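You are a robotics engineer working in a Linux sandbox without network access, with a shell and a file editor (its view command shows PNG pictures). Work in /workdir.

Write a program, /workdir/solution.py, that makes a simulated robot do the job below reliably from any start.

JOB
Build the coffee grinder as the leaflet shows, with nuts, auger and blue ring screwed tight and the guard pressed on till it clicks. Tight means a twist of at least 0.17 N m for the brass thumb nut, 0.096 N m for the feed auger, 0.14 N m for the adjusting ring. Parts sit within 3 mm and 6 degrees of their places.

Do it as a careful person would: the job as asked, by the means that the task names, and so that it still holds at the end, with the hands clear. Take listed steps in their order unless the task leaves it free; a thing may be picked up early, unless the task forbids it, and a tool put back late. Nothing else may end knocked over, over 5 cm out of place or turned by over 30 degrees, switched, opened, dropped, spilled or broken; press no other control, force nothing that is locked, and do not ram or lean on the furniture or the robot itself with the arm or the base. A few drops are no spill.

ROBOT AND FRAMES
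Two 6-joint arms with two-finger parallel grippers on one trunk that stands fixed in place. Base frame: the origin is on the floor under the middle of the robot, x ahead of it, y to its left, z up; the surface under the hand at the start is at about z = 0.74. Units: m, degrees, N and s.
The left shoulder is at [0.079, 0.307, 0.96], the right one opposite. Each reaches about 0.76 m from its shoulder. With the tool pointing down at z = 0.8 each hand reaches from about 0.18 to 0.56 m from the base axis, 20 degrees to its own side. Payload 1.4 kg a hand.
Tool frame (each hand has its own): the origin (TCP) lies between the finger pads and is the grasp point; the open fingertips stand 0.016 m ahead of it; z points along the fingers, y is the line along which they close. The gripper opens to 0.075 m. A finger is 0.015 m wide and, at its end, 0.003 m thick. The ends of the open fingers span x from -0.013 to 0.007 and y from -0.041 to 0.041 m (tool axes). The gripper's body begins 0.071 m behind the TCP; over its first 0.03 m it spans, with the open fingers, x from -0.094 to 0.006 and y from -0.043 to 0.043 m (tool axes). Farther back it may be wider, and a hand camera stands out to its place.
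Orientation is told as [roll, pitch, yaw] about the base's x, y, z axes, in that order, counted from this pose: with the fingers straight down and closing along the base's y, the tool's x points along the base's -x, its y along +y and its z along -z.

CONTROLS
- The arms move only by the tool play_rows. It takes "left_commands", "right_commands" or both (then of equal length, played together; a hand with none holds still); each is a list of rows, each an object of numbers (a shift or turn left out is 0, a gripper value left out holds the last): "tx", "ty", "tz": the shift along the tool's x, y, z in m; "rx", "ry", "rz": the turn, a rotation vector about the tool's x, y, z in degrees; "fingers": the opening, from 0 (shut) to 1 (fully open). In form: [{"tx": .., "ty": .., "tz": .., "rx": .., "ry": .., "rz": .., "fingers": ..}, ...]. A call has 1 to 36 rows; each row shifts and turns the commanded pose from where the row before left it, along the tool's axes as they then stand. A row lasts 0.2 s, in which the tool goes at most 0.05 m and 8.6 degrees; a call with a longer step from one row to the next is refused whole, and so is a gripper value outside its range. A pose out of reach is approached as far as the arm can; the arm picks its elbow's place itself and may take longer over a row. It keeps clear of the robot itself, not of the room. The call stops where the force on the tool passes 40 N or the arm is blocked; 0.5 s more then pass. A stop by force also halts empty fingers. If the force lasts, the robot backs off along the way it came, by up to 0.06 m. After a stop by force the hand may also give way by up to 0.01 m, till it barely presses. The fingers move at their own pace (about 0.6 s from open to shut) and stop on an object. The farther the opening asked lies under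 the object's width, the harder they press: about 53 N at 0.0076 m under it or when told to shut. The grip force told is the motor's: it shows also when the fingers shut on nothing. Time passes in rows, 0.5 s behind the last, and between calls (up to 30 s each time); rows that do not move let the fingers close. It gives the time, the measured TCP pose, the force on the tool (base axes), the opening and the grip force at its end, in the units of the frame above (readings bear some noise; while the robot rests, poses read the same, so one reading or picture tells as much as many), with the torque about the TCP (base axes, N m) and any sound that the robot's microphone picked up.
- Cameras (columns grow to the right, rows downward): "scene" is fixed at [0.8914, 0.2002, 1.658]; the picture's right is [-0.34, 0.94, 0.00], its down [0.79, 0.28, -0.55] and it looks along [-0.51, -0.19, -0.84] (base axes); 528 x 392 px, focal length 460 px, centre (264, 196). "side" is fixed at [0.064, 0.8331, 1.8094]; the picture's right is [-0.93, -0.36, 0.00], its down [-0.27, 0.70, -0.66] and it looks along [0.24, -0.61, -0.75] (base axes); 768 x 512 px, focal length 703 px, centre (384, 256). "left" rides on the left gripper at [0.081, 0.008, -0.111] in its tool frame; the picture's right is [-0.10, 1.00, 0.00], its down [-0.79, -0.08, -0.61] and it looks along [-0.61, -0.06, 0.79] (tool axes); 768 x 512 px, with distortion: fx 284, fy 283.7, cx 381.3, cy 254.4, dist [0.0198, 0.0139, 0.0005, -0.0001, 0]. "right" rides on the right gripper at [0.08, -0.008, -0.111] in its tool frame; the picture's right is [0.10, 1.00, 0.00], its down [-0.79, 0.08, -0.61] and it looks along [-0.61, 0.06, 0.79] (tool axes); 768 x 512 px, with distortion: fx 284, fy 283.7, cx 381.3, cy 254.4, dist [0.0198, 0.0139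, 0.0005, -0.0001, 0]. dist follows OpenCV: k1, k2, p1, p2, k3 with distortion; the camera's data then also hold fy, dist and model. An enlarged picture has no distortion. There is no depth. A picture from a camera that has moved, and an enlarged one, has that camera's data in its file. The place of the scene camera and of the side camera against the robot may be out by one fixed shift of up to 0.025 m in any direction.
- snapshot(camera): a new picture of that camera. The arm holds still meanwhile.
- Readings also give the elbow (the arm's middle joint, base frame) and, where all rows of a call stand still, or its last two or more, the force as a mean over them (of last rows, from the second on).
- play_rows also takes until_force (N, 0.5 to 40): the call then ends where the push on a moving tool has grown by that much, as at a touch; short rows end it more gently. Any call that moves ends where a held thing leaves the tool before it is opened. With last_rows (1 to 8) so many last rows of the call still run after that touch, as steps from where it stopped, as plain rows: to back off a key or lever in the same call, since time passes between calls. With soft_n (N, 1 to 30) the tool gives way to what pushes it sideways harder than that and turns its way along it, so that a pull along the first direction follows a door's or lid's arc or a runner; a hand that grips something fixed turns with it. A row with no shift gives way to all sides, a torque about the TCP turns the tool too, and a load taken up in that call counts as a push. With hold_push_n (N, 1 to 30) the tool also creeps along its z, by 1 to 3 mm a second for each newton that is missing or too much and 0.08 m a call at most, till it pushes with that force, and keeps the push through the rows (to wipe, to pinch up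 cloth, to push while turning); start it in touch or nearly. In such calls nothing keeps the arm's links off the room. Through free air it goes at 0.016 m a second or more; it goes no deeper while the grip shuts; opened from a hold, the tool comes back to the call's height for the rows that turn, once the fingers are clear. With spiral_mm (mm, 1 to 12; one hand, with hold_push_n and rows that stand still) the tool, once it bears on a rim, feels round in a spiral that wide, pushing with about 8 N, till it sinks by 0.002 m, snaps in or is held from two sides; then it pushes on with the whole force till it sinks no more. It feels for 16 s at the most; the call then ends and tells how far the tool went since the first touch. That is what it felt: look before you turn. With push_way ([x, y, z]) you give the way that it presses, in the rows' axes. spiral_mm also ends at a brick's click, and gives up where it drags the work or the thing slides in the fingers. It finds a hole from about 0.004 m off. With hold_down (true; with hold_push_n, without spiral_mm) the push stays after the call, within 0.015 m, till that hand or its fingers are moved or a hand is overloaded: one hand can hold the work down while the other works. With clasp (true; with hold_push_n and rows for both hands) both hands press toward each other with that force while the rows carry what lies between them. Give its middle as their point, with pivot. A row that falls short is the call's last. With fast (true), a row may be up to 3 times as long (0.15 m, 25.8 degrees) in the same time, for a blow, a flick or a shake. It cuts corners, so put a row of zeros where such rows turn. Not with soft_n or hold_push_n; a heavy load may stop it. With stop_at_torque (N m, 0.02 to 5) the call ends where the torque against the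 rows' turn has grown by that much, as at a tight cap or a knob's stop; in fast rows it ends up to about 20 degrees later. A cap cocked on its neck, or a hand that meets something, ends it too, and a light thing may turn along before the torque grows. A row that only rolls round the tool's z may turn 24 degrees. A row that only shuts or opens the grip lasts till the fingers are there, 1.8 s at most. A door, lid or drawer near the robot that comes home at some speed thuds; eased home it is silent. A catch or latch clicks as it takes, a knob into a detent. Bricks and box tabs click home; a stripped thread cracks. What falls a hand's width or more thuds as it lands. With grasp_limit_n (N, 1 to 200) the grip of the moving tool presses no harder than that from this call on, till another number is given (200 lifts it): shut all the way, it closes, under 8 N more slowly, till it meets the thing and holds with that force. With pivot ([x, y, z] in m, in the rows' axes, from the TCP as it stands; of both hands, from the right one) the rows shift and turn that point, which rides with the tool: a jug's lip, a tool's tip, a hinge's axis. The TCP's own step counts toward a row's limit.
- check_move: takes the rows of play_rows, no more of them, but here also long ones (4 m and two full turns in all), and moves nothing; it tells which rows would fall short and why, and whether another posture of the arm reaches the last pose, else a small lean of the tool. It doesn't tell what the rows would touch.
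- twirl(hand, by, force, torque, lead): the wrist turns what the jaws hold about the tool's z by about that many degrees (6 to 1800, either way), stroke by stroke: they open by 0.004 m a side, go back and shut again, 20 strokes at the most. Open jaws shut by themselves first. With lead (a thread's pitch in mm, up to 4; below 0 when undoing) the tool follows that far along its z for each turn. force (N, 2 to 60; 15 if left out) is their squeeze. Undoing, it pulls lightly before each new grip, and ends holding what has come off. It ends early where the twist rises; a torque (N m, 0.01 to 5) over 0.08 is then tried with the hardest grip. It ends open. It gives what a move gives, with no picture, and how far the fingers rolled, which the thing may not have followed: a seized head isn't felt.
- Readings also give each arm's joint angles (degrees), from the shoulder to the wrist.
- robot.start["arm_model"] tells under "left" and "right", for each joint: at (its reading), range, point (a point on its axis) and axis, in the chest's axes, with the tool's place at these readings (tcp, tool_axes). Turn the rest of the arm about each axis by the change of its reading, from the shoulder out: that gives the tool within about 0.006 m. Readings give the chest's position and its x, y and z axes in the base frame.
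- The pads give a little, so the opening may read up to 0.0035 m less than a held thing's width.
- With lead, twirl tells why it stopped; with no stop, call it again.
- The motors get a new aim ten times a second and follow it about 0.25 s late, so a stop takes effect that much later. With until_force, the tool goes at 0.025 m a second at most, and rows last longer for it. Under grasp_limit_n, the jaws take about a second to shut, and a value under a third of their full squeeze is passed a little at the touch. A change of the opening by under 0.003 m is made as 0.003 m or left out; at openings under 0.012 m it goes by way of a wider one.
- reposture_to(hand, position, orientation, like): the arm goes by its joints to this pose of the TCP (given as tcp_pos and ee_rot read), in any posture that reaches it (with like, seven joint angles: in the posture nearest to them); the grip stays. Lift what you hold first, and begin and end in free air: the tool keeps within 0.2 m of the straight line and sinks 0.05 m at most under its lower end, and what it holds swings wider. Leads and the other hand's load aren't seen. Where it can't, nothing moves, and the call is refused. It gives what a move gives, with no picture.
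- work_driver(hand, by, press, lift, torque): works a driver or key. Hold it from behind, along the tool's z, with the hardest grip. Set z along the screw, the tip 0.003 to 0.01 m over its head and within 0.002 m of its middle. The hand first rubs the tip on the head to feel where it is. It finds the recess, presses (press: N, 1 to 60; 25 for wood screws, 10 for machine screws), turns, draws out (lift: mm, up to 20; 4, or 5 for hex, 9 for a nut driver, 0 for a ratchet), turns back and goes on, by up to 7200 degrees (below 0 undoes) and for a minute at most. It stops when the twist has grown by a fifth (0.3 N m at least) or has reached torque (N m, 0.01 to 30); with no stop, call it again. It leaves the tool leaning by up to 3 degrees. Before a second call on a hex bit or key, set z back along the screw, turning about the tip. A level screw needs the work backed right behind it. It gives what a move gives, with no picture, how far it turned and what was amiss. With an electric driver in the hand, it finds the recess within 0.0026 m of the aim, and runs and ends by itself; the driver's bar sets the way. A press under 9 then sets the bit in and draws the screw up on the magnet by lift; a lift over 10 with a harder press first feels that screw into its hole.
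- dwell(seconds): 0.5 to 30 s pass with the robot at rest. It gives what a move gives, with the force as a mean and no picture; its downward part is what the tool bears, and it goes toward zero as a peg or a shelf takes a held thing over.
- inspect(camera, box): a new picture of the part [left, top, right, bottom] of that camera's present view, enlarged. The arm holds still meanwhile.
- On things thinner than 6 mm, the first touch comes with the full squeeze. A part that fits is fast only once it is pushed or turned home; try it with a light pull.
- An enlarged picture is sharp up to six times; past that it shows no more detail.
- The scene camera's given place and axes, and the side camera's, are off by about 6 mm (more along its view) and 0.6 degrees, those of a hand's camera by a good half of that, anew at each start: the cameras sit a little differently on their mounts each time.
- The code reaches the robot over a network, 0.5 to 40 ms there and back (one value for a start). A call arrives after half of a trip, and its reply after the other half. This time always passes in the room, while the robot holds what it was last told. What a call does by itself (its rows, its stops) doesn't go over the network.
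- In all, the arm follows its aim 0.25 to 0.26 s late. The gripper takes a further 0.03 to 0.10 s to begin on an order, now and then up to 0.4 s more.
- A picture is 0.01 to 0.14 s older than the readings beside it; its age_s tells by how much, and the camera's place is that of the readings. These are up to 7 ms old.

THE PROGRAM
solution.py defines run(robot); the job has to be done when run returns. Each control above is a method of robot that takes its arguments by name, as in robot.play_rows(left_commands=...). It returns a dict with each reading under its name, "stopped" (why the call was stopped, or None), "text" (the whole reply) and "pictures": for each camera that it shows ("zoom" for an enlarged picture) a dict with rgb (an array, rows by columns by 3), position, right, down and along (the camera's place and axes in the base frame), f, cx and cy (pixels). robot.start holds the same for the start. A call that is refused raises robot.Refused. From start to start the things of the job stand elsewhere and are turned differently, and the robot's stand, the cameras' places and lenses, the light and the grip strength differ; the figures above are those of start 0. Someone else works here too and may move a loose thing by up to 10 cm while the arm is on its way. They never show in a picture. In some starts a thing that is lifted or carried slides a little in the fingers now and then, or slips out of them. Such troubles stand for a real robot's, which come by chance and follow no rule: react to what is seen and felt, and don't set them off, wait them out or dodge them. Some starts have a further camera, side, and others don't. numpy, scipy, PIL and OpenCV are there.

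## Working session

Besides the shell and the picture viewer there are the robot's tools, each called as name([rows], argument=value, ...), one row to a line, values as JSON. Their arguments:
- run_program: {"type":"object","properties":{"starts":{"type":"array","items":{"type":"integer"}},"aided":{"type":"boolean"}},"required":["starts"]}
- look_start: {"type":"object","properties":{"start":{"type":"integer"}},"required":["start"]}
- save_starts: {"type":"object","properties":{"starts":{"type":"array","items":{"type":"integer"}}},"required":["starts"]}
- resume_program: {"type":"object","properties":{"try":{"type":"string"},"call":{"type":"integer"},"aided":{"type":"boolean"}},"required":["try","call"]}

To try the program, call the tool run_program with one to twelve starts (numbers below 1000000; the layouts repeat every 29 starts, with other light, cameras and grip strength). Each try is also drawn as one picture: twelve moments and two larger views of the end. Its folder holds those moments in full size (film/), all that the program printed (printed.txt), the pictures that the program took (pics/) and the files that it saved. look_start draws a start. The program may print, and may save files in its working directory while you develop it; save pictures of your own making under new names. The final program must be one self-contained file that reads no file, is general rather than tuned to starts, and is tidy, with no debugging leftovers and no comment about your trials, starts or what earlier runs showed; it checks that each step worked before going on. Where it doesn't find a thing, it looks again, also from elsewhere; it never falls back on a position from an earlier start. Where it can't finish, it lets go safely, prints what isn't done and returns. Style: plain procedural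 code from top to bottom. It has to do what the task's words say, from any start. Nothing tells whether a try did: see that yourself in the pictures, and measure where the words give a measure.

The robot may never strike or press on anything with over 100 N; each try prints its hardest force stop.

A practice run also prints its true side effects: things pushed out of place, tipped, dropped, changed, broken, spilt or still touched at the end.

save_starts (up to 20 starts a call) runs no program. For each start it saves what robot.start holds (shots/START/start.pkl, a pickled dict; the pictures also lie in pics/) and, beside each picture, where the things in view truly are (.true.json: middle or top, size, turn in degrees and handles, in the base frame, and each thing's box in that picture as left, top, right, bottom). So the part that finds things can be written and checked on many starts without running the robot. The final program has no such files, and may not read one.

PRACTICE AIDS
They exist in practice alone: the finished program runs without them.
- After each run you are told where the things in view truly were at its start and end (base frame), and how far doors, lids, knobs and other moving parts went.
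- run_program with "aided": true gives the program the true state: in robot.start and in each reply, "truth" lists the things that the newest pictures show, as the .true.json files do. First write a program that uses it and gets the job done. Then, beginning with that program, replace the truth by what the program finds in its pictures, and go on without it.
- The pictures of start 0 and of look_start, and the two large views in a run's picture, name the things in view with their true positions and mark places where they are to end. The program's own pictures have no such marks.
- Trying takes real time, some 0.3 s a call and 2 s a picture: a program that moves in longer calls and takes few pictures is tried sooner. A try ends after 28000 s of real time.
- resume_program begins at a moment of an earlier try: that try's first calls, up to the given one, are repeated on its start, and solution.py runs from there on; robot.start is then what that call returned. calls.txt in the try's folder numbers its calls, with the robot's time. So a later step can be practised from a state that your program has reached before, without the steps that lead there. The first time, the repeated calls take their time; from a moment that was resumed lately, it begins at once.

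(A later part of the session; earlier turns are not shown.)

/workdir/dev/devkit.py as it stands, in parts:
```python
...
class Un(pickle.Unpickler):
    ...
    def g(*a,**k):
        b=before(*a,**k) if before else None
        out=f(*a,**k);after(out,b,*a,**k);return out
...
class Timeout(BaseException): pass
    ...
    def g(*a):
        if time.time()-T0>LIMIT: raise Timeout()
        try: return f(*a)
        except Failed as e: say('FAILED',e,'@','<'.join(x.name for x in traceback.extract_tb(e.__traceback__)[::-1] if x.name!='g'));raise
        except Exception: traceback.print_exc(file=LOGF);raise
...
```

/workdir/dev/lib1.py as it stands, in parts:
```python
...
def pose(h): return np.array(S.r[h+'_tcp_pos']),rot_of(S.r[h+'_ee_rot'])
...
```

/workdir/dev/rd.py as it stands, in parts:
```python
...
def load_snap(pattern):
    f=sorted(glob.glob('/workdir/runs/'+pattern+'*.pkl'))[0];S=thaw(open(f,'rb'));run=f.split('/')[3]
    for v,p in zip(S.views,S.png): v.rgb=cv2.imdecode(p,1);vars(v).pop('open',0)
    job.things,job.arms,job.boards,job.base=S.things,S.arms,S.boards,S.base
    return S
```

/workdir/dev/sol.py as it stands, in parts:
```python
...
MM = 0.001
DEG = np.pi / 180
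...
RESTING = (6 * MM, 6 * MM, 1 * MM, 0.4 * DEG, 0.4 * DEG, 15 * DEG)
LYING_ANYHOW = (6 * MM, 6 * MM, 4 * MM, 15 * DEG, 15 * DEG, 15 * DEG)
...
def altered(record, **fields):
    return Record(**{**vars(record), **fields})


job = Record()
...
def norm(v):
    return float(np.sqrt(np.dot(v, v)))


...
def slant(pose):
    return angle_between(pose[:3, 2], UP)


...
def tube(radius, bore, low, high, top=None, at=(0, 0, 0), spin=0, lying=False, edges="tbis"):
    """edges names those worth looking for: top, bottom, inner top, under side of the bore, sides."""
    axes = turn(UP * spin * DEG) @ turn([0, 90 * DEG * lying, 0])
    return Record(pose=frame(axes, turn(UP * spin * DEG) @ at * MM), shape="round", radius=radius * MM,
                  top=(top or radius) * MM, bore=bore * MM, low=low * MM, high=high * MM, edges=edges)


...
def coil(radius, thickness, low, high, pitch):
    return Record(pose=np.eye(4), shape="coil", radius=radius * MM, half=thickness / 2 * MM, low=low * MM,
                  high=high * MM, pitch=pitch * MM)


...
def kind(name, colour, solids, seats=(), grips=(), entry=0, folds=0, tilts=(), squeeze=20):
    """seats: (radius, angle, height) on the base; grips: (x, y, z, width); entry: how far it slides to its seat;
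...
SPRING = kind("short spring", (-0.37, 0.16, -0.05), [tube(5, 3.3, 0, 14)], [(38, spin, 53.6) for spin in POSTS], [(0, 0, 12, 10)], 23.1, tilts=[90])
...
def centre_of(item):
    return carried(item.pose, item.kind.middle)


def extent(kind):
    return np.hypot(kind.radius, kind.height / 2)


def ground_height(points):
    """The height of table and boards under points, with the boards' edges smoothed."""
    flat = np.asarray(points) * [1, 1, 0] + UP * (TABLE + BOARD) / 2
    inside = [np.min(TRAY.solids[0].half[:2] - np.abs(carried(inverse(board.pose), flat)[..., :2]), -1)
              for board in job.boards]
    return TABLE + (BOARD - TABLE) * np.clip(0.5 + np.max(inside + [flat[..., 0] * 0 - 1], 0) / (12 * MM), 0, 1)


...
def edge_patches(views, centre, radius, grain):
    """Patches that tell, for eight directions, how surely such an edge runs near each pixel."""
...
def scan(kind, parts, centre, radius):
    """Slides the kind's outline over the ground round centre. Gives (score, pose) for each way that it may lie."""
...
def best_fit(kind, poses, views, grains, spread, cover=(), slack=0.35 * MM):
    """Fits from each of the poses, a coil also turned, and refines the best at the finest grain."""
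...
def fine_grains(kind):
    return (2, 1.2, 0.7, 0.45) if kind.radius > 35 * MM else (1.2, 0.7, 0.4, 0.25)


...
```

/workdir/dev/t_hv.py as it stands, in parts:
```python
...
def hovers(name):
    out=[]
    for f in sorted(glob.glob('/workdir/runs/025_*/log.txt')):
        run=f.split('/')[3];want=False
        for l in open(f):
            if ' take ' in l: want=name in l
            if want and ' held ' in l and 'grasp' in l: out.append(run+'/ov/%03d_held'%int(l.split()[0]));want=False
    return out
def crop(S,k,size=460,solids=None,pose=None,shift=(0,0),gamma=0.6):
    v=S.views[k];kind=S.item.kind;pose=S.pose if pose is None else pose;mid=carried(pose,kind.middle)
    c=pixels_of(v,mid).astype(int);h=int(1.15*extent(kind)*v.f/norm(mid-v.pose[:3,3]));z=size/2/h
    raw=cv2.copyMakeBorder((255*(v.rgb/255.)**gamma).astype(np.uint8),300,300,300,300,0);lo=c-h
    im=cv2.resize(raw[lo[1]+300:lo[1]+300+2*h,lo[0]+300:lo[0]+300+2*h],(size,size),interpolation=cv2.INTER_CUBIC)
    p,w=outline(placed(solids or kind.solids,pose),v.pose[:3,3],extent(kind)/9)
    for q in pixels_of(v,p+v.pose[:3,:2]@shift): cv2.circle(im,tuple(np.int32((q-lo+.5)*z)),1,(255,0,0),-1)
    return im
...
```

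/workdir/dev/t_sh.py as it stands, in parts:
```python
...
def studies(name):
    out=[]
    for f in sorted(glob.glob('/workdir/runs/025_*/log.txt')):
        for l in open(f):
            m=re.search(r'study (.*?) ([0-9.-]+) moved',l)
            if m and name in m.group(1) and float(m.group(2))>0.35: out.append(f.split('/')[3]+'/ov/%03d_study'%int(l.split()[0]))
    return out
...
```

View /workdir/pics/v.png

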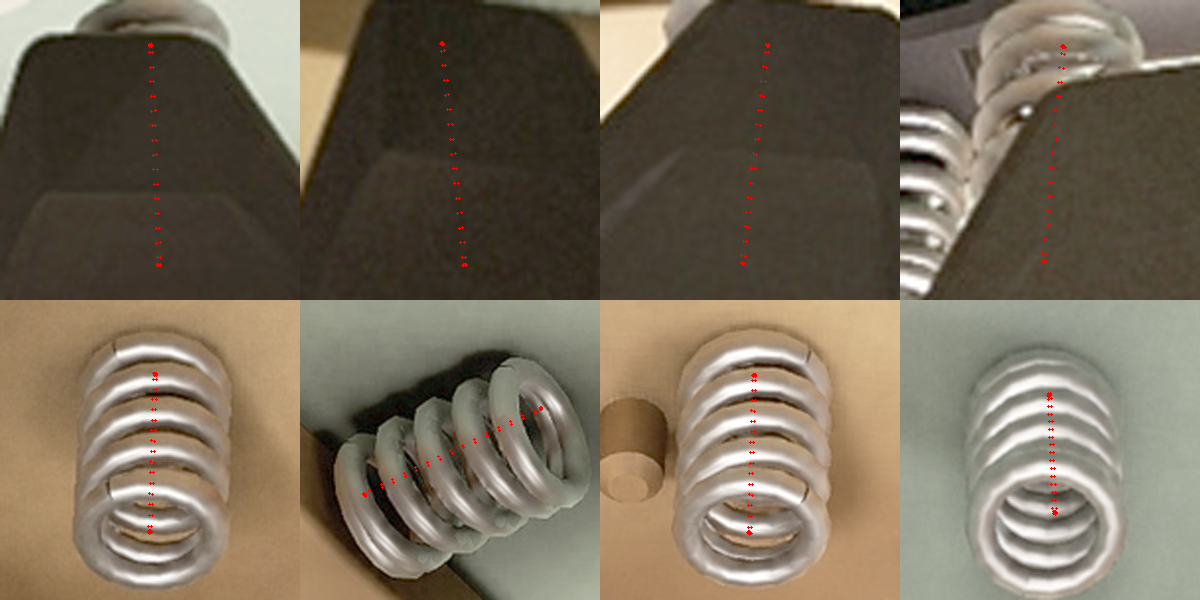

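```bash
cd /workdir/dev; cat > t_sp.py <<'E'
exec(open('t_sh.py').read().split("if __name__=='__main__':\n  rows")[0])
H=hovers('spring');ST=studies('spring')
def mk(R=4.05,w=1.8,h=14,n=4): return [coil(R,w,w/2,w/2+0.01,0.01),coil(R,w,h-w/2,h-w/2+0.01,0.01),coil(R,w,w/2,h-w/2,(h-w)/n)]
def rings(R=4.05,w=1.8,h=14,n=4): return [coil(R,w,z,z+0.01,0.01) for z in np.linspace(w/2,h-w/2,n+1)]
def ends(R=4.05,w=1.8,h=14): return [tube(R+w/2-0.1,R-w/2,w/2,h-w/2,edges='s')]+[coil(R,w,z,z+0.01,0.01) for z in (w/2,h-w/2)]
SS=[load_snap(h) for h in ST[::2]]
for name,sol,spins in [('tube',[tube(5,3.3,0,14)],1),('ends',ends(),1),('rings',rings(),1),('coil',mk(),5),('coil w2',mk(4,2.0),5),('coil w1.6',mk(4.1,1.6),5),('coil R4.2',mk(4.2,1.8),5),('coil n3.5',mk(n=3.5),5),('coil n4.5',mk(n=4.5),5)]:
    K=kind('x',(0,0,0),sol);K.spins=np.arange(spins)*72*DEG;t=time.time();out=[]
    for S in SS:
        b=best_fit(K,[S.pose],S.views,fine_grains(K),LYING_ANYHOW,slack=0.7*MM);out.append(b.score);S.__dict__[name]=b
    print(name,'%.2f'%np.mean(out),np.array(out),'%.1fs'%((time.time()-t)/len(SS)))
ims=[crop(S,k,300,solids=mk(),pose=S.coil.pose,shift=S.coil.shifts[k]) for S in SS[1:12:3] for k in (0,1)]
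cv2.imwrite('/workdir/pics/v.png',np.vstack([np.hstack(ims[i:i+4]) for i in range(0,len(ims)-3,4)])[...,::-1])
E
python3 t_sp.py
```

```text
tube 0.54 [0.52 0.56 0.5  0.6  0.55 0.51 0.44 0.53 0.65 0.58 0.54 0.43 0.61 0.57 0.56] 0.0s
ends 0.56 [0.61 0.71 0.49 0.59 0.52 0.62 0.5  0.53 0.6  0.54 0.53 0.45 0.56 0.57 0.64] 0.0s
rings 0.53 [0.61 0.56 0.51 0.54 0.54 0.54 0.49 0.53 0.56 0.53 0.55 0.34 0.6  0.55 0.56] 0.1s
coil 0.57 [0.61 0.63 0.55 0.57 0.57 0.59 0.57 0.61 0.66 0.5  0.57 0.35 0.58 0.61 0.61] 0.2s
coil w2 0.58 [0.66 0.65 0.49 0.55 0.65 0.6  0.56 0.58 0.63 0.67 0.51 0.37 0.59 0.62 0.61] 0.2s
coil w1.6 0.54 [0.57 0.56 0.55 0.57 0.52 0.55 0.55 0.54 0.53 0.53 0.56 0.35 0.55 0.55 0.57] 0.2s
coil R4.2 0.55 [0.61 0.58 0.51 0.53 0.56 0.58 0.56 0.56 0.63 0.51 0.54 0.35 0.56 0.61 0.57] 0.2s
coil n3.5 0.54 [0.58 0.57 0.51 0.57 0.57 0.55 0.55 0.58 0.58 0.51 0.55 0.34 0.54 0.59 0.56] 0.2s
coil n4.5 0.56 [0.57 0.62 0.56 0.57 0.46 0.61 0.59 0.64 0.57 0.51 0.54 0.35 0.57 0.56 0.6 ] 0.2s
```

```bash
cd /workdir/dev; cat > t_sp2.py <<'E'
exec(open('t_sp.py').read().split("SS=[")[0])
SS=[load_snap(h) for h in ST];names=ST
idx=[k for k,S in enumerate(SS) if slant(S.pose)<3*DEG];print(len(idx),[(n[9:],int(slant(S.pose)/DEG)) for n,S in zip(ST,SS) if slant(S.pose)>3*DEG])
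def both(R,w): return [tube(R+w/2-0.15,0,w/2,14-w/2,edges='s')][:1]
def ends2(R=4.05,w=1.8,h=14): return [tube(R+w/2-0.15,R-w/2,w/2+.3,h-w/2-.3,edges='s')]+[coil(R,w,z,z+0.01,0.01) for z in (w/2,h-w/2)]
for name,sol,spins in [('tube',[tube(5,3.3,0,14)],1),('tube2',[tube(4.85,3.2,0.6,13.4)],1),('ends',ends2(),1),('ends w2',ends2(4,2),1),('ends w2 R4.1',ends2(4.1,2),1),('coil w2',mk(4,2.0),5),('coil w2 4.1',mk(4.1,2.0),5),('coil w2.2',mk(4,2.2),5)]:
    K=kind('x',(0,0,0),sol);K.spins=np.arange(spins)*72*DEG;out=[]
    for k in idx:
        S=SS[k];job.boards=S.boards
        b=best_fit(K,[S.pose],S.views,fine_grains(K),LYING_ANYHOW,slack=0.7*MM);c=best_fit(K,[S.pose],S.views,fine_grains(K),RESTING,slack=0.7*MM)
        out.append([b.score,c.score,slant(b.pose)/DEG,norm(np.array(list(c.shifts.values())))/MM,(c.pose[2,3]-ground_height(c.pose[:3,3]))/MM])
    out=np.array(out);print(name,'mean',out.mean(0),'median',np.median(out,0),'max tilt',np.sort(out[:,2])[-4:])
E
python3 t_sp2.py
```

```text
21 [('58/ov/715_study', 4), ('61/ov/687_study', 89), ('61/ov/691_study', 90), ('61/ov/745_study', 89), ('61/ov/749_study', 90), ('61/ov/753_study', 89), ('67/ov/1168_study', 90), ('67/ov/1232_study', 90), ('67/ov/1768_study', 89)]<string>:54: RuntimeWarning: invalid value encountered in sqrt
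Traceback (most recent call last):
  File "/workdir/dev/t_sp2.py", line 11, in <module>
    out.append([b.score,c.score,slant(b.pose)/DEG,norm(np.array(list(c.shifts.values())))/MM,(c.pose[2,3]-ground_height(c.pose[:3,3]))/MM])
                                                  ~~~~^^^^^^^^^^^^^^^^^^^^^^^^^^^^^^^^^^^
  File "<string>", line 54, in norm
TypeError: only length-1 arrays can be converted to Python scalars
```

```bash
cd /workdir/dev; sed -i 's/norm(np.array(list(c.shifts.values())))/np.linalg.norm(list(c.shifts.values()))/' t_sp2.py; python3 t_sp2.py | tail -8
```

```text
tube mean [ 0.57  0.57  2.62  0.29 -0.17] median [ 0.57  0.58  2.16  0.28 -0.57] max tilt [4.15 4.36 4.78 5.25]
tube2 mean [0.63 0.61 2.45 0.27 0.17] median [ 0.63  0.62  1.99  0.22 -0.1 ] max tilt [4.22 4.22 6.45 6.77]
ends mean [0.59 0.59 2.15 0.23 0.23] median [0.58 0.57 1.78 0.2  0.  ] max tilt [3.59 3.87 4.14 4.65]
ends w2 mean [0.6  0.6  2.11 0.26 0.17] median [0.62 0.59 1.71 0.23 0.09] max tilt [3.48 4.06 4.18 5.48]
ends w2 R4.1 mean [0.57 0.56 2.47 0.24 0.08] median [ 0.55  0.58  2.39  0.19 -0.03] max tilt [3.83 3.99 4.62 6.  ]
coil w2 mean [0.6  0.59 2.21 0.33 0.16] median [ 0.61  0.59  1.91  0.29 -0.27] max tilt [3.36 3.43 4.55 5.59]
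coil w2 4.1 mean [0.61 0.6  2.4  0.3  0.1 ] median [ 0.61  0.59  2.04  0.28 -0.42] max tilt [3.09 3.38 5.83 7.18]
coil w2.2 mean [ 0.58  0.58  3.18  0.25 -0.02] median [ 0.57  0.57  3.    0.27 -0.15] max tilt [4.44 5.49 5.76 7.68]
```

```bash
cd /workdir/dev; cat > t_sp3.py <<'E'
exec(open('t_sp.py').read().split("SS=[")[0])
def ends2(R=4.05,w=1.8,h=14): return [tube(R+w/2-0.15,R-w/2,w/2+.3,h-w/2-.3,edges='s')]+[coil(R,w,z,z+0.01,0.01) for z in (w/2,h-w/2)]
import re
AL=[]
for f in sorted(glob.glob('/workdir/runs/025_*/ov/*_study_*spring.pkl')): AL.append(f[14:-4])
SS=[load_snap(h) for h in AL]
res={}
for name,sol,spins in [('tube',[tube(5,3.3,0,14)],1),('tube2',[tube(4.85,3.2,0.6,13.4)],1),('ends w2',ends2(4,2),1),('rings',rings(4,2),1)]:
    K=altered(SPRING,solids=sol,outlines={});res[name]=[]
    for S in SS:
        job.boards=S.boards;c=centre_of(S.item);g=fine_grains(K)
        sc=scan(K,edge_patches(S.views,c,extent(K)+10*MM,g[1]*MM),c,8*MM);o=[]
        for tilt in (0,90):
            ps=[p for s,p in sc if abs(slant(p)-tilt*DEG)<DEG][:2 if tilt else 1]+[S.pose]*int(abs(slant(S.pose)-tilt*DEG)<.2)
            b=best_fit(K,ps,S.views,g,LYING_ANYHOW,slack=0.7*MM);o+=[b.score]
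        res[name].append(o)
for k,n in enumerate(AL): print(n[9:20],int(slant(SS[k].pose)/DEG),*['%s %s'%(m,np.array(r[k])) for m,r in res.items()])
sel=[k for k,n in enumerate(AL) if any(w in n for w in ('1168','1232','1768'))]
cv2.imwrite('/workdir/pics/v.png',np.hstack([crop(SS[k],j,250) for k in sel for j in (0,1)])[...,::-1])
E
python3 t_sp3.py
```

```text
58/ov/679_s 0 tube [0.57 0.48] tube2 [0.6  0.45] ends w2 [0.67 0.54] rings [0.63 0.37]
58/ov/715_s 4 tube [0.47 0.42] tube2 [0.58 0.42] ends w2 [0.49 0.36] rings [0.59 0.38]
58/ov/758_s 0 tube [0.56 0.47] tube2 [0.6 0.5] ends w2 [0.72 0.52] rings [0.64 0.35]
61/ov/652_s 0 tube [0.61 0.48] tube2 [0.67 0.49] ends w2 [0.7  0.49] rings [0.61 0.4 ]
61/ov/687_s 89 tube [0.4  0.54] tube2 [0.34 0.5 ] ends w2 [0.37 0.47] rings [0.38 0.53]
61/ov/691_s 90 tube [0.32 0.52] tube2 [0.4 0.5] ends w2 [0.39 0.52] rings [0.41 0.52]
61/ov/714_s 0 tube [0.61 0.42] tube2 [0.65 0.41] ends w2 [0.59 0.41] rings [0.56 0.35]
61/ov/745_s 89 tube [0.3  0.55] tube2 [0.37 0.51] ends w2 [0.31 0.57] rings [0.34 0.47]
61/ov/749_s 90 tube [0.35 0.55] tube2 [0.39 0.55] ends w2 [0.38 0.51] rings [0.34 0.55]
61/ov/753_s 89 tube [0.4  0.53] tube2 [0.37 0.56] ends w2 [0.41 0.51] rings [0.39 0.51]
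64/ov/729_s 0 tube [0.5 0.4] tube2 [0.62 0.45] ends w2 [0.66 0.45] rings [0.62 0.41]
64/ov/748_s 0 tube [0.67 0.4 ] tube2 [0.64 0.43] ends w2 [0.54 0.41] rings [0.56 0.38]
64/ov/782_s 0 tube [0.43 0.44] tube2 [0.56 0.48] ends w2 [0.56 0.34] rings [0.54 0.33]
64/ov/805_s 0 tube [0.61 0.47] tube2 [0.6  0.49] ends w2 [0.6  0.48] rings [0.59 0.37]
64/ov/852_s 90 tube [0.29 0.39] tube2 [0.26 0.34] ends w2 [0.27 0.28] rings [0.25 0.22]
64/ov/898_s 1 tube [0.62 0.38] tube2 [0.64 0.36] ends w2 [0.5  0.34] rings [0.5  0.36]
64/ov/919_s 0 tube [0.56 0.35] tube2 [0.52 0.39] ends w2 [0.61 0.39] rings [0.61 0.38]
65/ov/686_s 0 tube [0.64 0.46] tube2 [0.63 0.44] ends w2 [0.7  0.37] rings [0.58 0.33]
65/ov/720_s 0 tube [0.56 0.38] tube2 [0.65 0.52] ends w2 [0.62 0.51] rings [0.53 0.39]
65/ov/763_s 90 tube [0.28 0.33] tube2 [0.27 0.4 ] ends w2 [0.3  0.33] rings [0.33 0.24]
65/ov/809_s 0 tube [0.57 0.46] tube2 [0.6  0.41] ends w2 [0.5  0.46] rings [0.57 0.36]
67/ov/1168_ 90 tube [0.4  0.48] tube2 [0.47 0.53] ends w2 [0.57 0.42] rings [0.5  0.34]
67/ov/1172_ 0 tube [0.53 0.48] tube2 [0.65 0.47] ends w2 [0.54 0.43] rings [0.6 0.4]
67/ov/1193_ 0 tube [0.56 0.36] tube2 [0.57 0.44] ends w2 [0.5  0.42] rings [0.57 0.43]
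67/ov/1232_ 90 tube [0.38 0.43] tube2 [0.57 0.47] ends w2 [0.59 0.45] rings [0.55 0.34]
67/ov/1247_ 0 tube [0.67 0.43] tube2 [0.72 0.46] ends w2 [0.58 0.45] rings [0.54 0.35]
67/ov/1267_ 0 tube [0.63 0.42] tube2 [0.68 0.47] ends w2 [0.63 0.41] rings [0.61 0.4 ]
67/ov/1299_ 97 tube [0.1  0.15] tube2 [0.09 0.15] ends w2 [0.12 0.13] rings [0.13 0.1 ]
67/ov/1346_ 90 tube [0.18 0.43] tube2 [0.19 0.4 ] ends w2 [0.24 0.35] rings [0.21 0.25]
67/ov/1392_ 90 tube [0.24 0.36] tube2 [0.27 0.36] ends w2 [0.29 0.29] rings [0.23 0.23]
67/ov/1438_ 90 tube [0.19 0.3 ] tube2 [0.19 0.28] ends w2 [0.27 0.27] rings [0.22 0.19]
67/ov/1484_ 99 tube [0.23 0.44] tube2 [0.25 0.43] ends w2 [0.25 0.4 ] rings [0.17 0.18]
67/ov/1488_ 90 tube [0.23 0.4 ] tube2 [0.24 0.42] ends w2 [0.2  0.32] rings [0.21 0.22]
67/ov/1534_ 90 tube [0.26 0.36] tube2 [0.29 0.34] ends w2 [0.27 0.33] rings [0.24 0.3 ]
67/ov/1580_ 92 tube [0.29 0.4 ] tube2 [0.31 0.38] ends w2 [0.2  0.36] rings [0.2  0.22]
67/ov/1626_ 0 tube [0.27 0.3 ] tube2 [0.27 0.32] ends w2 [0.28 0.28] rings [0.29 0.25]
67/ov/1672_ 18 tube [0.3  0.29] tube2 [0.22 0.32] ends w2 [0.24 0.31] rings [0.23 0.26]
67/ov/1676_ 23 tube [0.27 0.27] tube2 [0.27 0.33] ends w2 [0.3  0.32] rings [0.21 0.28]
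67/ov/1722_ 89 tube [0.22 0.29] tube2 [0.27 0.35] ends w2 [0.28 0.32] rings [0.25 0.21]
67/ov/1768_ 89 tube [0.23 0.45] tube2 [0.36 0.49] ends w2 [0.3 0.4] rings [0.31 0.37]
74/ov/846_s 0 tube [0.56 0.46] tube2 [0.73 0.52] ends w2 [0.7 0.5] rings [0.61 0.37]
74/ov/866_s 0 tube [0.62 0.39] tube2 [0.65 0.45] ends w2 [0.54 0.43] rings [0.61 0.39]
74/ov/955_s 0 tube [0.56 0.54] tube2 [0.62 0.47] ends w2 [0.52 0.41] rings [0.61 0.36]
74/ov/992_s 0 tube [0.57 0.41] tube2 [0.61 0.49] ends w2 [0.61 0.44] rings [0.51 0.37]
```

```bash
cd /workdir; grep -h "!!" runs/025_*/log.txt runs/026*/log.txt | cut -d' ' -f4- | sed 's/[0-9.-]\+/#/g' | cut -c1-230 | sort | uniq -c | sort -rn | head -30; grep -h -i "heard" runs/025_*/log.txt | cut -c1-200 | head; cat dev/t_sv2.py; cat dev/mock.py
```

```text
     30   !! stopped in row # (left hand): the torque grew by the amount asked; the commanded pose is now the measured one left joints allow a turn about the tool's z of: [#, #] stopped in row # (left hand): the torque grew by the amount 
     15   !! stopped in row # (right hand): the torque grew by the amount asked; the commanded pose is now the measured one right joints allow a turn about the tool's z of: [#, #] stopped in row # (right hand): the torque grew by the amou
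     10   !! None right joints allow a turn about the tool's z of: [#, #]
     10   !! None left joints allow a turn about the tool's z of: [#, #]
      9   !! stopped in row # (left hand): the torque grew by the amount asked; the commanded pose is now the measured one left joints allow a turn about the tool's z of: [#, #] stops so far: # stopped in row # (left hand): the torque gre
      6   !! None left hand out of reach, approached as far as the arm can: row # (row #: the arm would meet the robot's body; short by # m and # degrees) left joints allow a turn about the tool's z of: [#, #]
      4   !! stopped in row # (left hand): the arm was blocked (hand on something outside); the commanded pose is now the measured one left joints allow a turn about the tool's z of: [#, #] stops so far: # stopped in row # (left hand): th
      4   !! None left joints allow a turn about the tool's z of: [#, #] heard: snap
      3   !! stopped in row # (right hand): the held thing left the tool; the commanded pose is now the measured one right joints allow a turn about the tool's z of: [#, #] stopped in row # (right hand): the held thing left the tool; the 
      1   !! stopped in row # (right hand): the arm was blocked (hand on something outside); the commanded pose is now the measured one right joints allow a turn about the tool's z of: [#, #] stops so far: # stopped in row # (right hand):
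      1   !! stopped (right hand): the held thing left the tool; the commanded pose is now the measured one stopped (right hand): the held thing left the tool; the commanded pose is now the measured one
1059 t1686 r3999 NEW KEYS {'heard': 'snap'}
1059 t1686 r3999   !! None left joints allow a turn about the tool's z of: [120.0, -120.0] heard: snap
1190 t1920 r4389 NEW KEYS {'heard': 'snap'}
1190 t1920 r4389   !! None left joints allow a turn about the tool's z of: [120.0, -120.0] heard: snap
1214 t1876 r4394 NEW KEYS {'heard': 'snap'}
1214 t1876 r4394   !! None left joints allow a turn about the tool's z of: [120.0, -120.0] heard: snap
1309 t1998 r4848 NEW KEYS {'heard': 'snap'}
1309 t1998 r4848   !! None left joints allow a turn about the tool's z of: [120.0, -120.0] heard: snap
from t_d4 import *
import sol
ims=[]
for s in map(int,sys.argv[1:]):
    V,pairs=get(s);t=time.time()
    for a in job.arms: a.held=None
    job.base=thing(BASE,np.eye(4));job.base.seat=np.eye(4);job.lost=[];job.things=[];job.fittings=[]
    sol.tour=lambda arm:[v for v in V if v.arm is arm and v is not arm.lens];sol.park=lambda a:0;sol.seat_camera=lambda *a:0
    for a in job.arms: a.lens=[v for v in V if v.arm is a][0]
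    survey();report(s,'%.0fs'%(time.time()-t));g,z=base_goal();print('base',job.base.pose[:3,3],'goal',g,len(job.clutter))
    im=np.dstack([job.table*120]*3).astype(np.uint8);im[beside_boards(job.cells)<0]=(60,140,200)
    if z is not None: im[z,1]=220
    im[cell_of(job.clutter)]=(0,0,255)
    for it in job.things: im[cell_of(carried(it.pose,it.kind.hull))]=(255,0,0)
    ims.append(im[::-1,::-1])
cv2.imwrite('/workdir/pics/t%s.png'%sys.argv[1],cv2.resize(np.vstack(ims),None,fx=2,fy=2,interpolation=0))
"""The whole job on layouts from truth with an ideal robot and ideal vision; reports plans and near collisions."""
import sys; sys.path.insert(0,'/workdir/dev')
exec(open('/workdir/dev/sol.py').read()+open('/workdir/dev/devkit.py').read().split('RECENT=[]')[0])
import vis0
truth=lambda s: vis0.truth(s%29)
BOARDS=pickle.load(open('/workdir/dev/cache/boards.pkl','rb'))
LOG=[];STAT=Record(rows=0,calls=0)
def true_pose(t):
    k=KINDS[t['name']];R=turn(UP*t['yaw']*DEG);p=np.array(t['centre'])-UP*t['size'][2]/2
    if k is CHAMBER: p+=R@[0,.0045,0]
    if k is CARRIER: p-=R@[0,.0095,0]
    return frame(R,p)
def survey():
    s=job.layout;rng=np.random.default_rng(s);job.boards=[thing(TRAY,b) for b in BOARDS[s%29]];job.things=[job.base]
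    job.cells=grid((0.14,-0.62),(0.84,0.72),4*MM,BOARD)
    job.table=np.uint8(carried(inverse(job.boards[1].pose),job.cells)[...,0]>-0.21)
    job.fittings=[thing(k,b.pose@frame(None,np.array([x,y,8])*MM)) for b,f in zip(job.boards,BOARD_FITTINGS) for k,x,y in f]
    for t in truth(s):
        k=KINDS[t['name']];P=true_pose(t)
        if k is BASE: job.base.pose=P;continue
        if t['tilt']>2:
            tilt=t['tilt']*DEG;R=turn(UP*t['yaw']*DEG)@turn([0,tilt,0])
            c=np.array(t['centre']);g=unit(np.array([beside_boards(c+d)-beside_boards(c-d) for d in np.eye(3)*0.002])*[1,1,0])
            if t['tilt']>85: c+=g*(k.height/2+rng.uniform(1,5)*MM-beside_boards(c));g=turn(UP*rng.uniform(-20,20)*DEG)@g
            R=turn(unit(cross(UP,g))*tilt);P=frame(R,c-R@k.middle)
            if t['tilt']<85:
                for e in np.arange(-30,30)*MM:
                    Q=shifted(P,g*(e-beside_boards(c)));pts=carried(Q,k.hull)
                    if (pts[beside_boards(pts)<0,2]>BOARD-1.5*MM).all(): P=Q;break
        else:
            c=P[:3,3];g=unit(np.array([beside_boards(c+d)-beside_boards(c-d) for d in np.eye(3)*0.002])*[1,1,0])
            if P[2,3]>BOARD-2*MM: P=shifted(P,-g*max(beside_boards(c)+2*MM,0))
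            else: P=shifted(P,g*max(k.radius-beside_boards(c),0))
        job.things.append(thing(k,P))
    for _ in range(999):
        p=carried(job.boards[0].pose,[*rng.uniform(-.11,.11,2),.008])
        if all(flat_length(centre_of(i)-p)>i.kind.radius+0.04 for i in job.things): break
    job.things.append(thing(GUARD,frame(None,p)))
    job.clutter=np.zeros((0,3));job.foreign=job.table*0>0
    for a in job.arms: park(a)
def anchor(arm): pass
def caller(): return '<'.join(f.name for f in traceback.extract_stack()[-3:-8:-1] if f.name not in ('follow','persist','run','<module>','main'))
def send(arm,aims,opening=None,pace=1,**o):
    STAT.rows+=len(aims);STAT.calls+=1;who=caller();worst=(1,)
    if opening is not None: arm.opening=max(opening,job.width if opening==0 else 0)
    ff=jacobian(carried(hand_pose(arm),UP*TIP),*chain(arm,true_joints(arm))[1:])[:3].T@arm.push/STIFFNESS
    for aim in aims:
        aim=aim-ff
        j=np.clip(arm.joints,aim-arm.lag[1],aim+arm.lag[0]);arm.play=np.clip(arm.play+j-arm.joints,-PLAY,PLAY);arm.joints=j
        if os.environ.get('NOCHECK') or not any(w in who for w in ('travel','rise','take','withdraw')) : continue
        h=hand_pose(arm);solids=[gripper(h,arm.opening)]+(placed(arm.held.kind.solids,h@arm.held.grasp) if arm.held else [])
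        for it in things():
            if flat_length(centre_of(it)-h[:3,3])<0.22+it.kind.radius and not (it is job.target and 'travel' not in who):
                worst=min(worst,(clearance(solids,carried(it.pose,it.kind.hull[::3])).min(),it.kind.name))
        worst=min(worst,(arms_apart(arm,true_joints(arm),true_joints(other(arm)))-0.06,'other arm'))
        pts=carried(h,gripper_corners(arm.opening));worst=min(worst,((pts[:,2]-ground_height(pts)).min()+1*MM,'ground'))
    if worst[0]<(0 if 'travel' not in who else 3*MM): LOG.append('   NEAR %.1f %s %s'%(worst[0]/MM,worst[1],who))
    arm.aim=aims[-1].copy();job.clicked='press' in who
    return 'stop_at_torque' in o
look_at=lambda arm,points,border=12: None
slid=lambda solids,pose,*a,**k: pose
fit=lambda solids,pose,*a,**k: Record(pose=pose,score=0.6,count=100)
recognise=lambda item,views: 0.6
def study_base():
    views_round(job.base.pose[:3,3]+UP*0.03,0.13,0.16)
    if job.base_lost: job.base.pose=frame(turn(UP*job.random.uniform(-150,-30)*DEG),job.base.pose[:3,3])
    job.base_lost=False
sight_held=lambda arm: 0.6
has_entered=lambda arm,n: True
tighten=lambda *a: True
def sight_seated(arm,item,seat,expected,highest):
    spin=heading((inverse(seat)@item.pose)[:,0])*bool(item.kind.folds);item.pose=seat@frame(turn(UP*spin));item.seat=inverse(job.base.pose)@item.pose
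    return 0.0,0.6
def search(kind): LOG.append('   SEARCH');job.base_lost=False
def _take(item,way):
    job.width,job.target=way.width,item;who=caller()
    LOG.append('%s %s t%d %s'%('stage' if 'stage' in who else 'take ',item.kind.name[-8:],slant(item.pose)/DEG,describe(way)))
wrap_log('take',lambda *a:0,_take)
wrap_log('stroke_plan',lambda o,b,item,low: LOG.append('screw %s %s run %d lean %d'%(item.kind.name[-8:],o.arm.name[0],len(o.poses)*5,180-slant(o.poses[0])/DEG)))
wrap_log('press_plan',lambda o,b,item,*a: LOG.append('press %s %s lean %d'%(item.kind.name[-8:],o[0].name[0],180-slant(o[1])/DEG)))
wrap_log('base_goal',lambda o,b: LOG.append('base %s goal %s'%(mm(job.base.pose[:2,3]),None if o[0] is None else (mm(o[0][:2]),mm(beside_boards(o[0]))))))
class R:
    class Refused(Exception): pass
def main(s):
    R.start=pickle.load(open(f'/workdir/shots/{s%29}/start.pkl','rb'));job.layout=s;job.target=None;LOG.clear();STAT.rows=STAT.calls=0;t=time.process_time()
    globals()['print']=lambda *a,**k: LOG.append(' '.join(map(str,a)))
    f=fit_part
    def g(*a):
        try: return f(*a)
        except Failed as e: LOG.append('   @'+'<'.join(x.name for x in traceback.extract_tb(e.__traceback__)[::-1] if x.name!='g'));raise
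    globals()['fit_part']=g
    run(R)
    globals()['fit_part']=f
    del globals()['print']
    open(f'/tmp/mock{s}.txt','w').write('\n'.join(LOG)+'\n')
    costs=[(float(l.split(' c')[-1].split()[0]),l) for l in LOG if l.startswith('take ')]
    print(s,LOG[0],'stagings',sum(l.startswith('stage') for l in LOG),'rows',STAT.rows,'cpu %.0f'%(time.process_time()-t),LOG[-1])
    for l in LOG[:-1]:
        if l.startswith(('   ','Try','Not')): print(l)
    for c,l in costs:
        if c>8: print('    ',l)
    sys.stdout.flush()
if __name__=='__main__':
    for s in map(int,sys.argv[1:]): main(s)
```

```bash
cd /workdir; grep -B3 -A2 "blocked\|held thing left" runs/025_*/log.txt | cut -c6-210 | head -70; sed -n 1,30p dev/t_d4.py
```

```text
025_start58/log.txt-422 t757 r1813   stroke False F [-0.9 -1.6  3.6] T [ 0.02 -0.05  0.07] open 24.2 grip 10 204
025_start58/log.txt-425 t763 r1821   settle 1 moves from [-0.9  0.5 -1.6] to 0.5 [0.9 0.6 0. ] [-0.21 -0.11  0.45]
025_start58/log.txt-426 t764 r1824   shut F [-0.3 -0.3  0.2] T [ 0.02 -0.03  0.08] open 23.3 grip 10
025_start58/log.txt:427 t764 r1836 NEW KEYS {'stopped in row 16 (right hand)': 'the held thing left the tool; the commanded pose is now the measured one'}
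025_start58/log.txt:427 t764 r1836   !! stopped in row 16 (right hand): the held thing left the tool; the commanded pose is now the measured one right joints allow a turn about the tool's z of: [60.0, -180
025_start58/log.txt:428 t768 r1838 NEW KEYS {'stopped (right hand)': 'the held thing left the tool; the commanded pose is now the measured one'}
025_start58/log.txt:428 t768 r1838   !! stopped (right hand): the held thing left the tool; the commanded pose is now the measured one stopped (right hand): the held thing left the tool; the commanded pose
025_start58/log.txt:429 t770 r1841 FAILED the right arm stopped: stopped in row 16 (right hand): the held thing left the tool; the commanded pose is now the measured one @ send<follow<screw<fit_part
025_start58/log.txt-432 t773 r1847 screw brass thumb nut r run 210 lean 10
025_start58/log.txt-436 t781 r1860  seated brass thumb nut h 0.6 sc 0.48 [0.6 0.6] [-0.1  0.2  0.6] tilt 1.9 spin 0.0 | TRUE [-68.   1.] z 32-47 tilt 0 yaw 171

025_start58/log.txt-1060 t1688 r4003   push [ -0.   -0.  -32.5] F [ 1.1 -0.5 23.9] T [0.06 0.07 0.  ] open 46.0 grip 0 off [-1.7  1.3 -1.7] [ 0.09  0.1  -0.04] z 111.4
025_start58/log.txt-1061 t1689 r4008   push [ -0.  -0. -38.] F [ 0.1  0.9 27.2] T [ 0.04  0.03 -0.01] open 46.0 grip 0 off [-2.2  1.6 -1.2] [ 0.36  0.43 -0.05] z 109.2
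025_start58/log.txt-1062 t1690 r4012   push [ -0.   -0.  -43.5] F [ 0.9 -0.3 30.6] T [ 0.03  0.08 -0.02] open 46.0 grip 0 off [-3.2  1.9 -2. ] [ 0.34  0.41 -0.11] z 106.2
025_start58/log.txt:1063 t1690 r4018 NEW KEYS {'stopped in row 3 (left hand)': 'the arm was blocked (hand on something outside); the commanded pose is now the measured one', 'stops so far': 1}
025_start58/log.txt:1063 t1690 r4018   !! stopped in row 3 (left hand): the arm was blocked (hand on something outside); the commanded pose is now the measured one left joints allow a turn about the tool's
025_start58/log.txt:1065 t1693 r4028 FAILED the left arm stopped: stopped in row 3 (left hand): the arm was blocked (hand on something outside); the commanded pose is now the measured one @ send<follow<gli
025_start58/log.txt-1068 t1696 r4032 press finger guard l lean 10
025_start58/log.txt-1072 t1699 r4038  seated finger guard h 0.3 sc 0.51 [0.5  0.56] [ 0.7 -0.7  0.9] tilt 0.8 spin 120.1 

025_start60/log.txt-76 t133 r448   settle 1 moves from [-1.4 -0.1 -1.6] to 0.5 [-0.1  0.1 -1.5] [-0.21  0.4   0.89]
025_start60/log.txt-78 t135 r450   settle 1 moves from [1.3 1.6 0.8] to 0.6 [0.4 0.3 0.4] [ 0.55 -0.45 -1.03]
025_start60/log.txt-79 t136 r452   shut F [0.9 0.9 0.7] T [ 0.04  0.01 -0.01] open 23.6 grip 17
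025_start60/log.txt:81 t138 r457 NEW KEYS {'stopped in row 5 (right hand)': 'the held thing left the tool; the commanded pose is now the measured one'}
025_start60/log.txt:81 t138 r457   !! stopped in row 5 (right hand): the held thing left the tool; the commanded pose is now the measured one right joints allow a turn about the tool's z of: [170.0, -60.0]
025_start60/log.txt:83 t142 r458 FAILED the right arm stopped: stopped in row 5 (right hand): the held thing left the tool; the commanded pose is now the measured one @ send<follow<travel<descend_to<set_do
025_start60/log.txt-85 t144 r460   let go at z 75.4 F [ 1.  -0.3 -0.5] T [ 0.01 -0.03  0.02] open 0.0 grip 46
025_start60/log.txt-88 t147 r463 base [606.8  -2.5] goal (array([440.,   4.]), np.float64(139.1))

025_start64/log.txt-1190 t1922 r4389   push [ -0.  -0. -27.] F [ 0.4 -1.  21.7] T [-0.05  0.    0.01] open 46.1 grip 0 off [-2.4  2.9 -0.9] [0.52 0.39 0.25] z 114.3
025_start64/log.txt-1191 t1923 r4396   push [ -0.   -0.  -32.5] F [ 0.6  0.5 23.3] T [ 0.01 -0.07 -0.01] open 46.1 grip 0 off [-4.1  3.6 -0.2] [0.66 0.75 0.23] z 113.1
025_start64/log.txt-1192 t1924 r4402   push [ -0.  -0. -38.] F [ 1.6 -0.6 27. ] T [-0.02 -0.05 -0.02] open 46.1 grip 0 off [-5.8  4.7 -2.9] [0.96 1.25 0.23] z 109.2
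025_start64/log.txt:1193 t1924 r4411 NEW KEYS {'stopped in row 3 (left hand)': 'the arm was blocked (hand on something outside); the commanded pose is now the measured one', 'stops so far': 1}
025_start64/log.txt:1193 t1924 r4411   !! stopped in row 3 (left hand): the arm was blocked (hand on something outside); the commanded pose is now the measured one left joints allow a turn about the tool's
025_start64/log.txt:1195 t1927 r4421 FAILED the left arm stopped: stopped in row 3 (left hand): the arm was blocked (hand on something outside); the commanded pose is now the measured one @ send<follow<gli
025_start64/log.txt-1198 t1930 r4425 press finger guard l lean 15
025_start64/log.txt-1202 t1932 r4431  seated finger guard h -0.2 sc 0.51 [0.54 0.54] [ 0.3 -0.7  0.4] tilt 1.4 spin -120.3 

025_start65/log.txt-423 t742 r1738   shut F [0.5 0.4 1. ] T [-0.09  0.03  0.05] open 23.8 grip 40
025_start65/log.txt-449 t764 r1829   tighten False steps [(np.float64(0.7), 0.05), (np.float64(0.9), 0.04), (np.float64(0.7), 0.03), (np.float64(0.6), 0.1), (np.float64(0.6), 0.08), (np.float64(0.8), 0.04)
025_start65/log.txt-450 t766 r1835   shut F [-1.   0.2  1.7] T [ 0.02  0.01 -0.02] open 24.3 grip 10
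025_start65/log.txt:451 t766 r1854 NEW KEYS {'stopped in row 19 (right hand)': 'the held thing left the tool; the commanded pose is now the measured one'}
025_start65/log.txt:451 t766 r1854   !! stopped in row 19 (right hand): the held thing left the tool; the commanded pose is now the measured one right joints allow a turn about the tool's z of: [40.0, -40.
025_start65/log.txt:453 t772 r1857 FAILED the right arm stopped: stopped in row 19 (right hand): the held thing left the tool; the commanded pose is now the measured one @ send<follow<screw<fit_part
025_start65/log.txt-456 t776 r1863 screw brass thumb nut r run 210 lean 10
025_start65/log.txt-462 t788 r1881  seated brass thumb nut h 0.8 sc 0.53 [0.6  0.53] [ 0.  -0.   0.8] tilt 1.4 spin -0.0 | TRUE [-68.7   0.5] z 32-47 tilt 0 yaw -3

025_start65/log.txt-1215 t1879 r4400   push [ -0.   -0.  -32.5] F [-0.4 -0.8 24.1] T [0.03 0.05 0.01] open 46.1 grip 0 off [-3.7  1.7 -0.8] [ 0.33  0.67 -0.12] z 112.6
025_start65/log.txt-1216 t1880 r4407   push [ -0.  -0. -38.] F [ 0.2 -0.8 28.6] T [-0.03 -0.02  0.02] open 45.9 grip 0 off [-5.4  3.3 -4.1] [ 0.53  0.84 -0.1 ] z 107.5
025_start65/log.txt-1217 t1880 r4416 NEW KEYS {'stops so far': 1}
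025_start65/log.txt:1217 t1880 r4416   !! stopped in row 3 (left hand): the arm was blocked (hand on something outside); the commanded pose is now the measured one left joints allow a turn about the tool's
025_start65/log.txt:1219 t1883 r4426 FAILED the left arm stopped: stopped in row 3 (left hand): the arm was blocked (hand on something outside); the commanded pose is now the measured one @ send<follow<gli
025_start65/log.txt-1222 t1886 r4432 press finger guard l lean 15
025_start65/log.txt-1226 t1889 r4438  seated finger guard h 0.1 sc 0.52 [0.49 0.52] [0.6 0.3 0.6] tilt 0.5 spin 119.9 

025_start65/log.txt-1234 t1902 r4483   push [ -0.  -0. -27.] F [-1.1 -0.3 21.2] T [-0.03  0.04 -0.02] open 46.1 grip 0 off [-1.9  1.9  0.2] [0.22 0.48 0.05] z 114.2
025_start65/log.txt-1235 t1904 r4489   push [ -0.   -0.  -32.5] F [ 0.1 -0.7 25.3] T [0.01 0.06 0.03] open 46.1 grip 0 off [-3.5  3.1 -1. ] [0.45 0.76 0.05] z 112.2
025_start65/log.txt-1236 t1905 r4494   push [ -0.  -0. -38.] F [ 0.3  0.  28. ] T [-0.01  0.03 -0.01] open 46.1 grip 0 off [-5.3  4.5 -3.8] [0.81 1.25 0.04] z 107.4
025_start65/log.txt:1237 t1905 r4501   !! stopped in row 3 (left hand): the arm was blocked (hand on something outside); the commanded pose is now the measured one left joints allow a turn about the tool's
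025_start65/log.txt:1239 t1908 r4508 FAILED the left arm stopped: stopped in row 3 (left hand): the arm was blocked (hand on something outside); the commanded pose is now the measured one @ send<follow<gli
025_start65/log.txt-1242 t1911 r4512 press finger guard l lean 15
025_start65/log.txt-1246 t1913 r4517  seated finger guard h -0.1 sc 0.52 [0.42 0.53] [0.5 0.4 0.3] tilt 0.7 spin 119.9 

025_start67/log.txt-516 t821 r1970   tighten True steps [(np.float64(1.2), 0.07), (np.float64(1.4), 0.09), (np.float64(1.5), 0.13), (np.float64(1.7), 0.15), (np.float64(1.6), 0.16), (np.float64(1.9), 0.14)
025_start67/log.txt-520 t823 r1975  seated brass thumb nut h -0.6 sc 0.35 [0.29 0.43] [-0.1 -0.4 -0.6] tilt 1.4 spin 0.0 | TRUE [67.7  0.6] z 32-47 tilt 0 yaw -158
025_start67/log.txt-520 t823 r1976 CHECKPOINT brass thumb nut cpu 185
025_start67/log.txt:522 t825 r1980 NEW KEYS {'stopped in row 3 (right hand)': 'the arm was blocked (hand on something outside); the commanded pose is now the measured one', 'stops so far': 1}
025_start67/log.txt:522 t825 r1980   !! stopped in row 3 (right hand): the arm was blocked (hand on something outside); the commanded pose is now the measured one right joints allow a turn about the tool's
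025_start67/log.txt:524 t827 r1981 FAILED the right arm stopped: stopped in row 3 (right hand): the arm was blocked (hand on something outside); the commanded pose is now the measured one @ send<follow<ris
025_start67/log.txt-531 t836 r1993 study brass thumb nut -0.03 moved [ 4.   5.6 -2.6] at [ 316.2 -125.   748.6] tilt 46
from t_d3 import *
def report(s,tag):
    T=truth(s);A=[];B=[];out=[]
    tp={id(t):(carried(true_pose(t),K[t['name']].middle)) for t in T}
    for it in job.things:
        c=[t for t in T if t['name']==it.kind.name]
        if c: t=min(c,key=lambda t:norm(tp[id(t)]-centre_of(it)));A.append(centre_of(it));B.append(tp[id(t)]);out.append((it,t))
    A=np.array(A);B=np.array(B);w=np.ones(len(A))
    for _ in range(6):
        ma=w@A/w.sum();mb=w@B/w.sum();a=(A-ma)[:,:2];b=(B-mb)[:,:2];th=np.arctan2(w@(b[:,0]*a[:,1]-b[:,1]*a[:,0]),w@(a*b).sum(1))
        E=A-((B-mb)@turn(UP*th).T+[*ma[:2],mb[2]]);w=1/(1+(np.linalg.norm(E[:,:2],axis=1)/0.002)**2)**2
    print(s,tag,len(job.things),' '.join('%s%s:%.0f,%.0f,%.0f%s'%(it.kind.name.split()[-1][:4],'(%.2f)'%it.rating if hasattr(it,'rating') else '',*(e/MM),'' if abs(slant(it.pose)/DEG-t['tilt'])<8 else '!t%d/%d'%(slant(it.pose)/DEG,t['tilt'])) for (it,t),e in zip(out,E)))
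    return E
if __name__=='__main__':
  for s in map(int,sys.argv[1:]):
    V,pairs=get(s);map_ground(V);P,T=aligned(s,V);job.base=thing(BASE,P);t=time.time()
    job.things=[job.base];find_parts(V,(CHAMBER,GUARD,CARRIER,RING,GASKET,PADDLE,GEAR,BURR));report(s,'%.0fs'%(time.time()-t));t=time.time()
    recalibrate(V,pairs);t1=time.time();find_parts(V,(NUT,CONE,WASHER,AUGER,SPRING))
    E=report(s,'%.0f %.0fs'%(t1-t,time.time()-t1));print('   median abs',np.median(np.abs(E),0)/MM,*[(a.offset/DEG,turn_vector(a.stand[:3,:3])/DEG) for a in job.arms])
```

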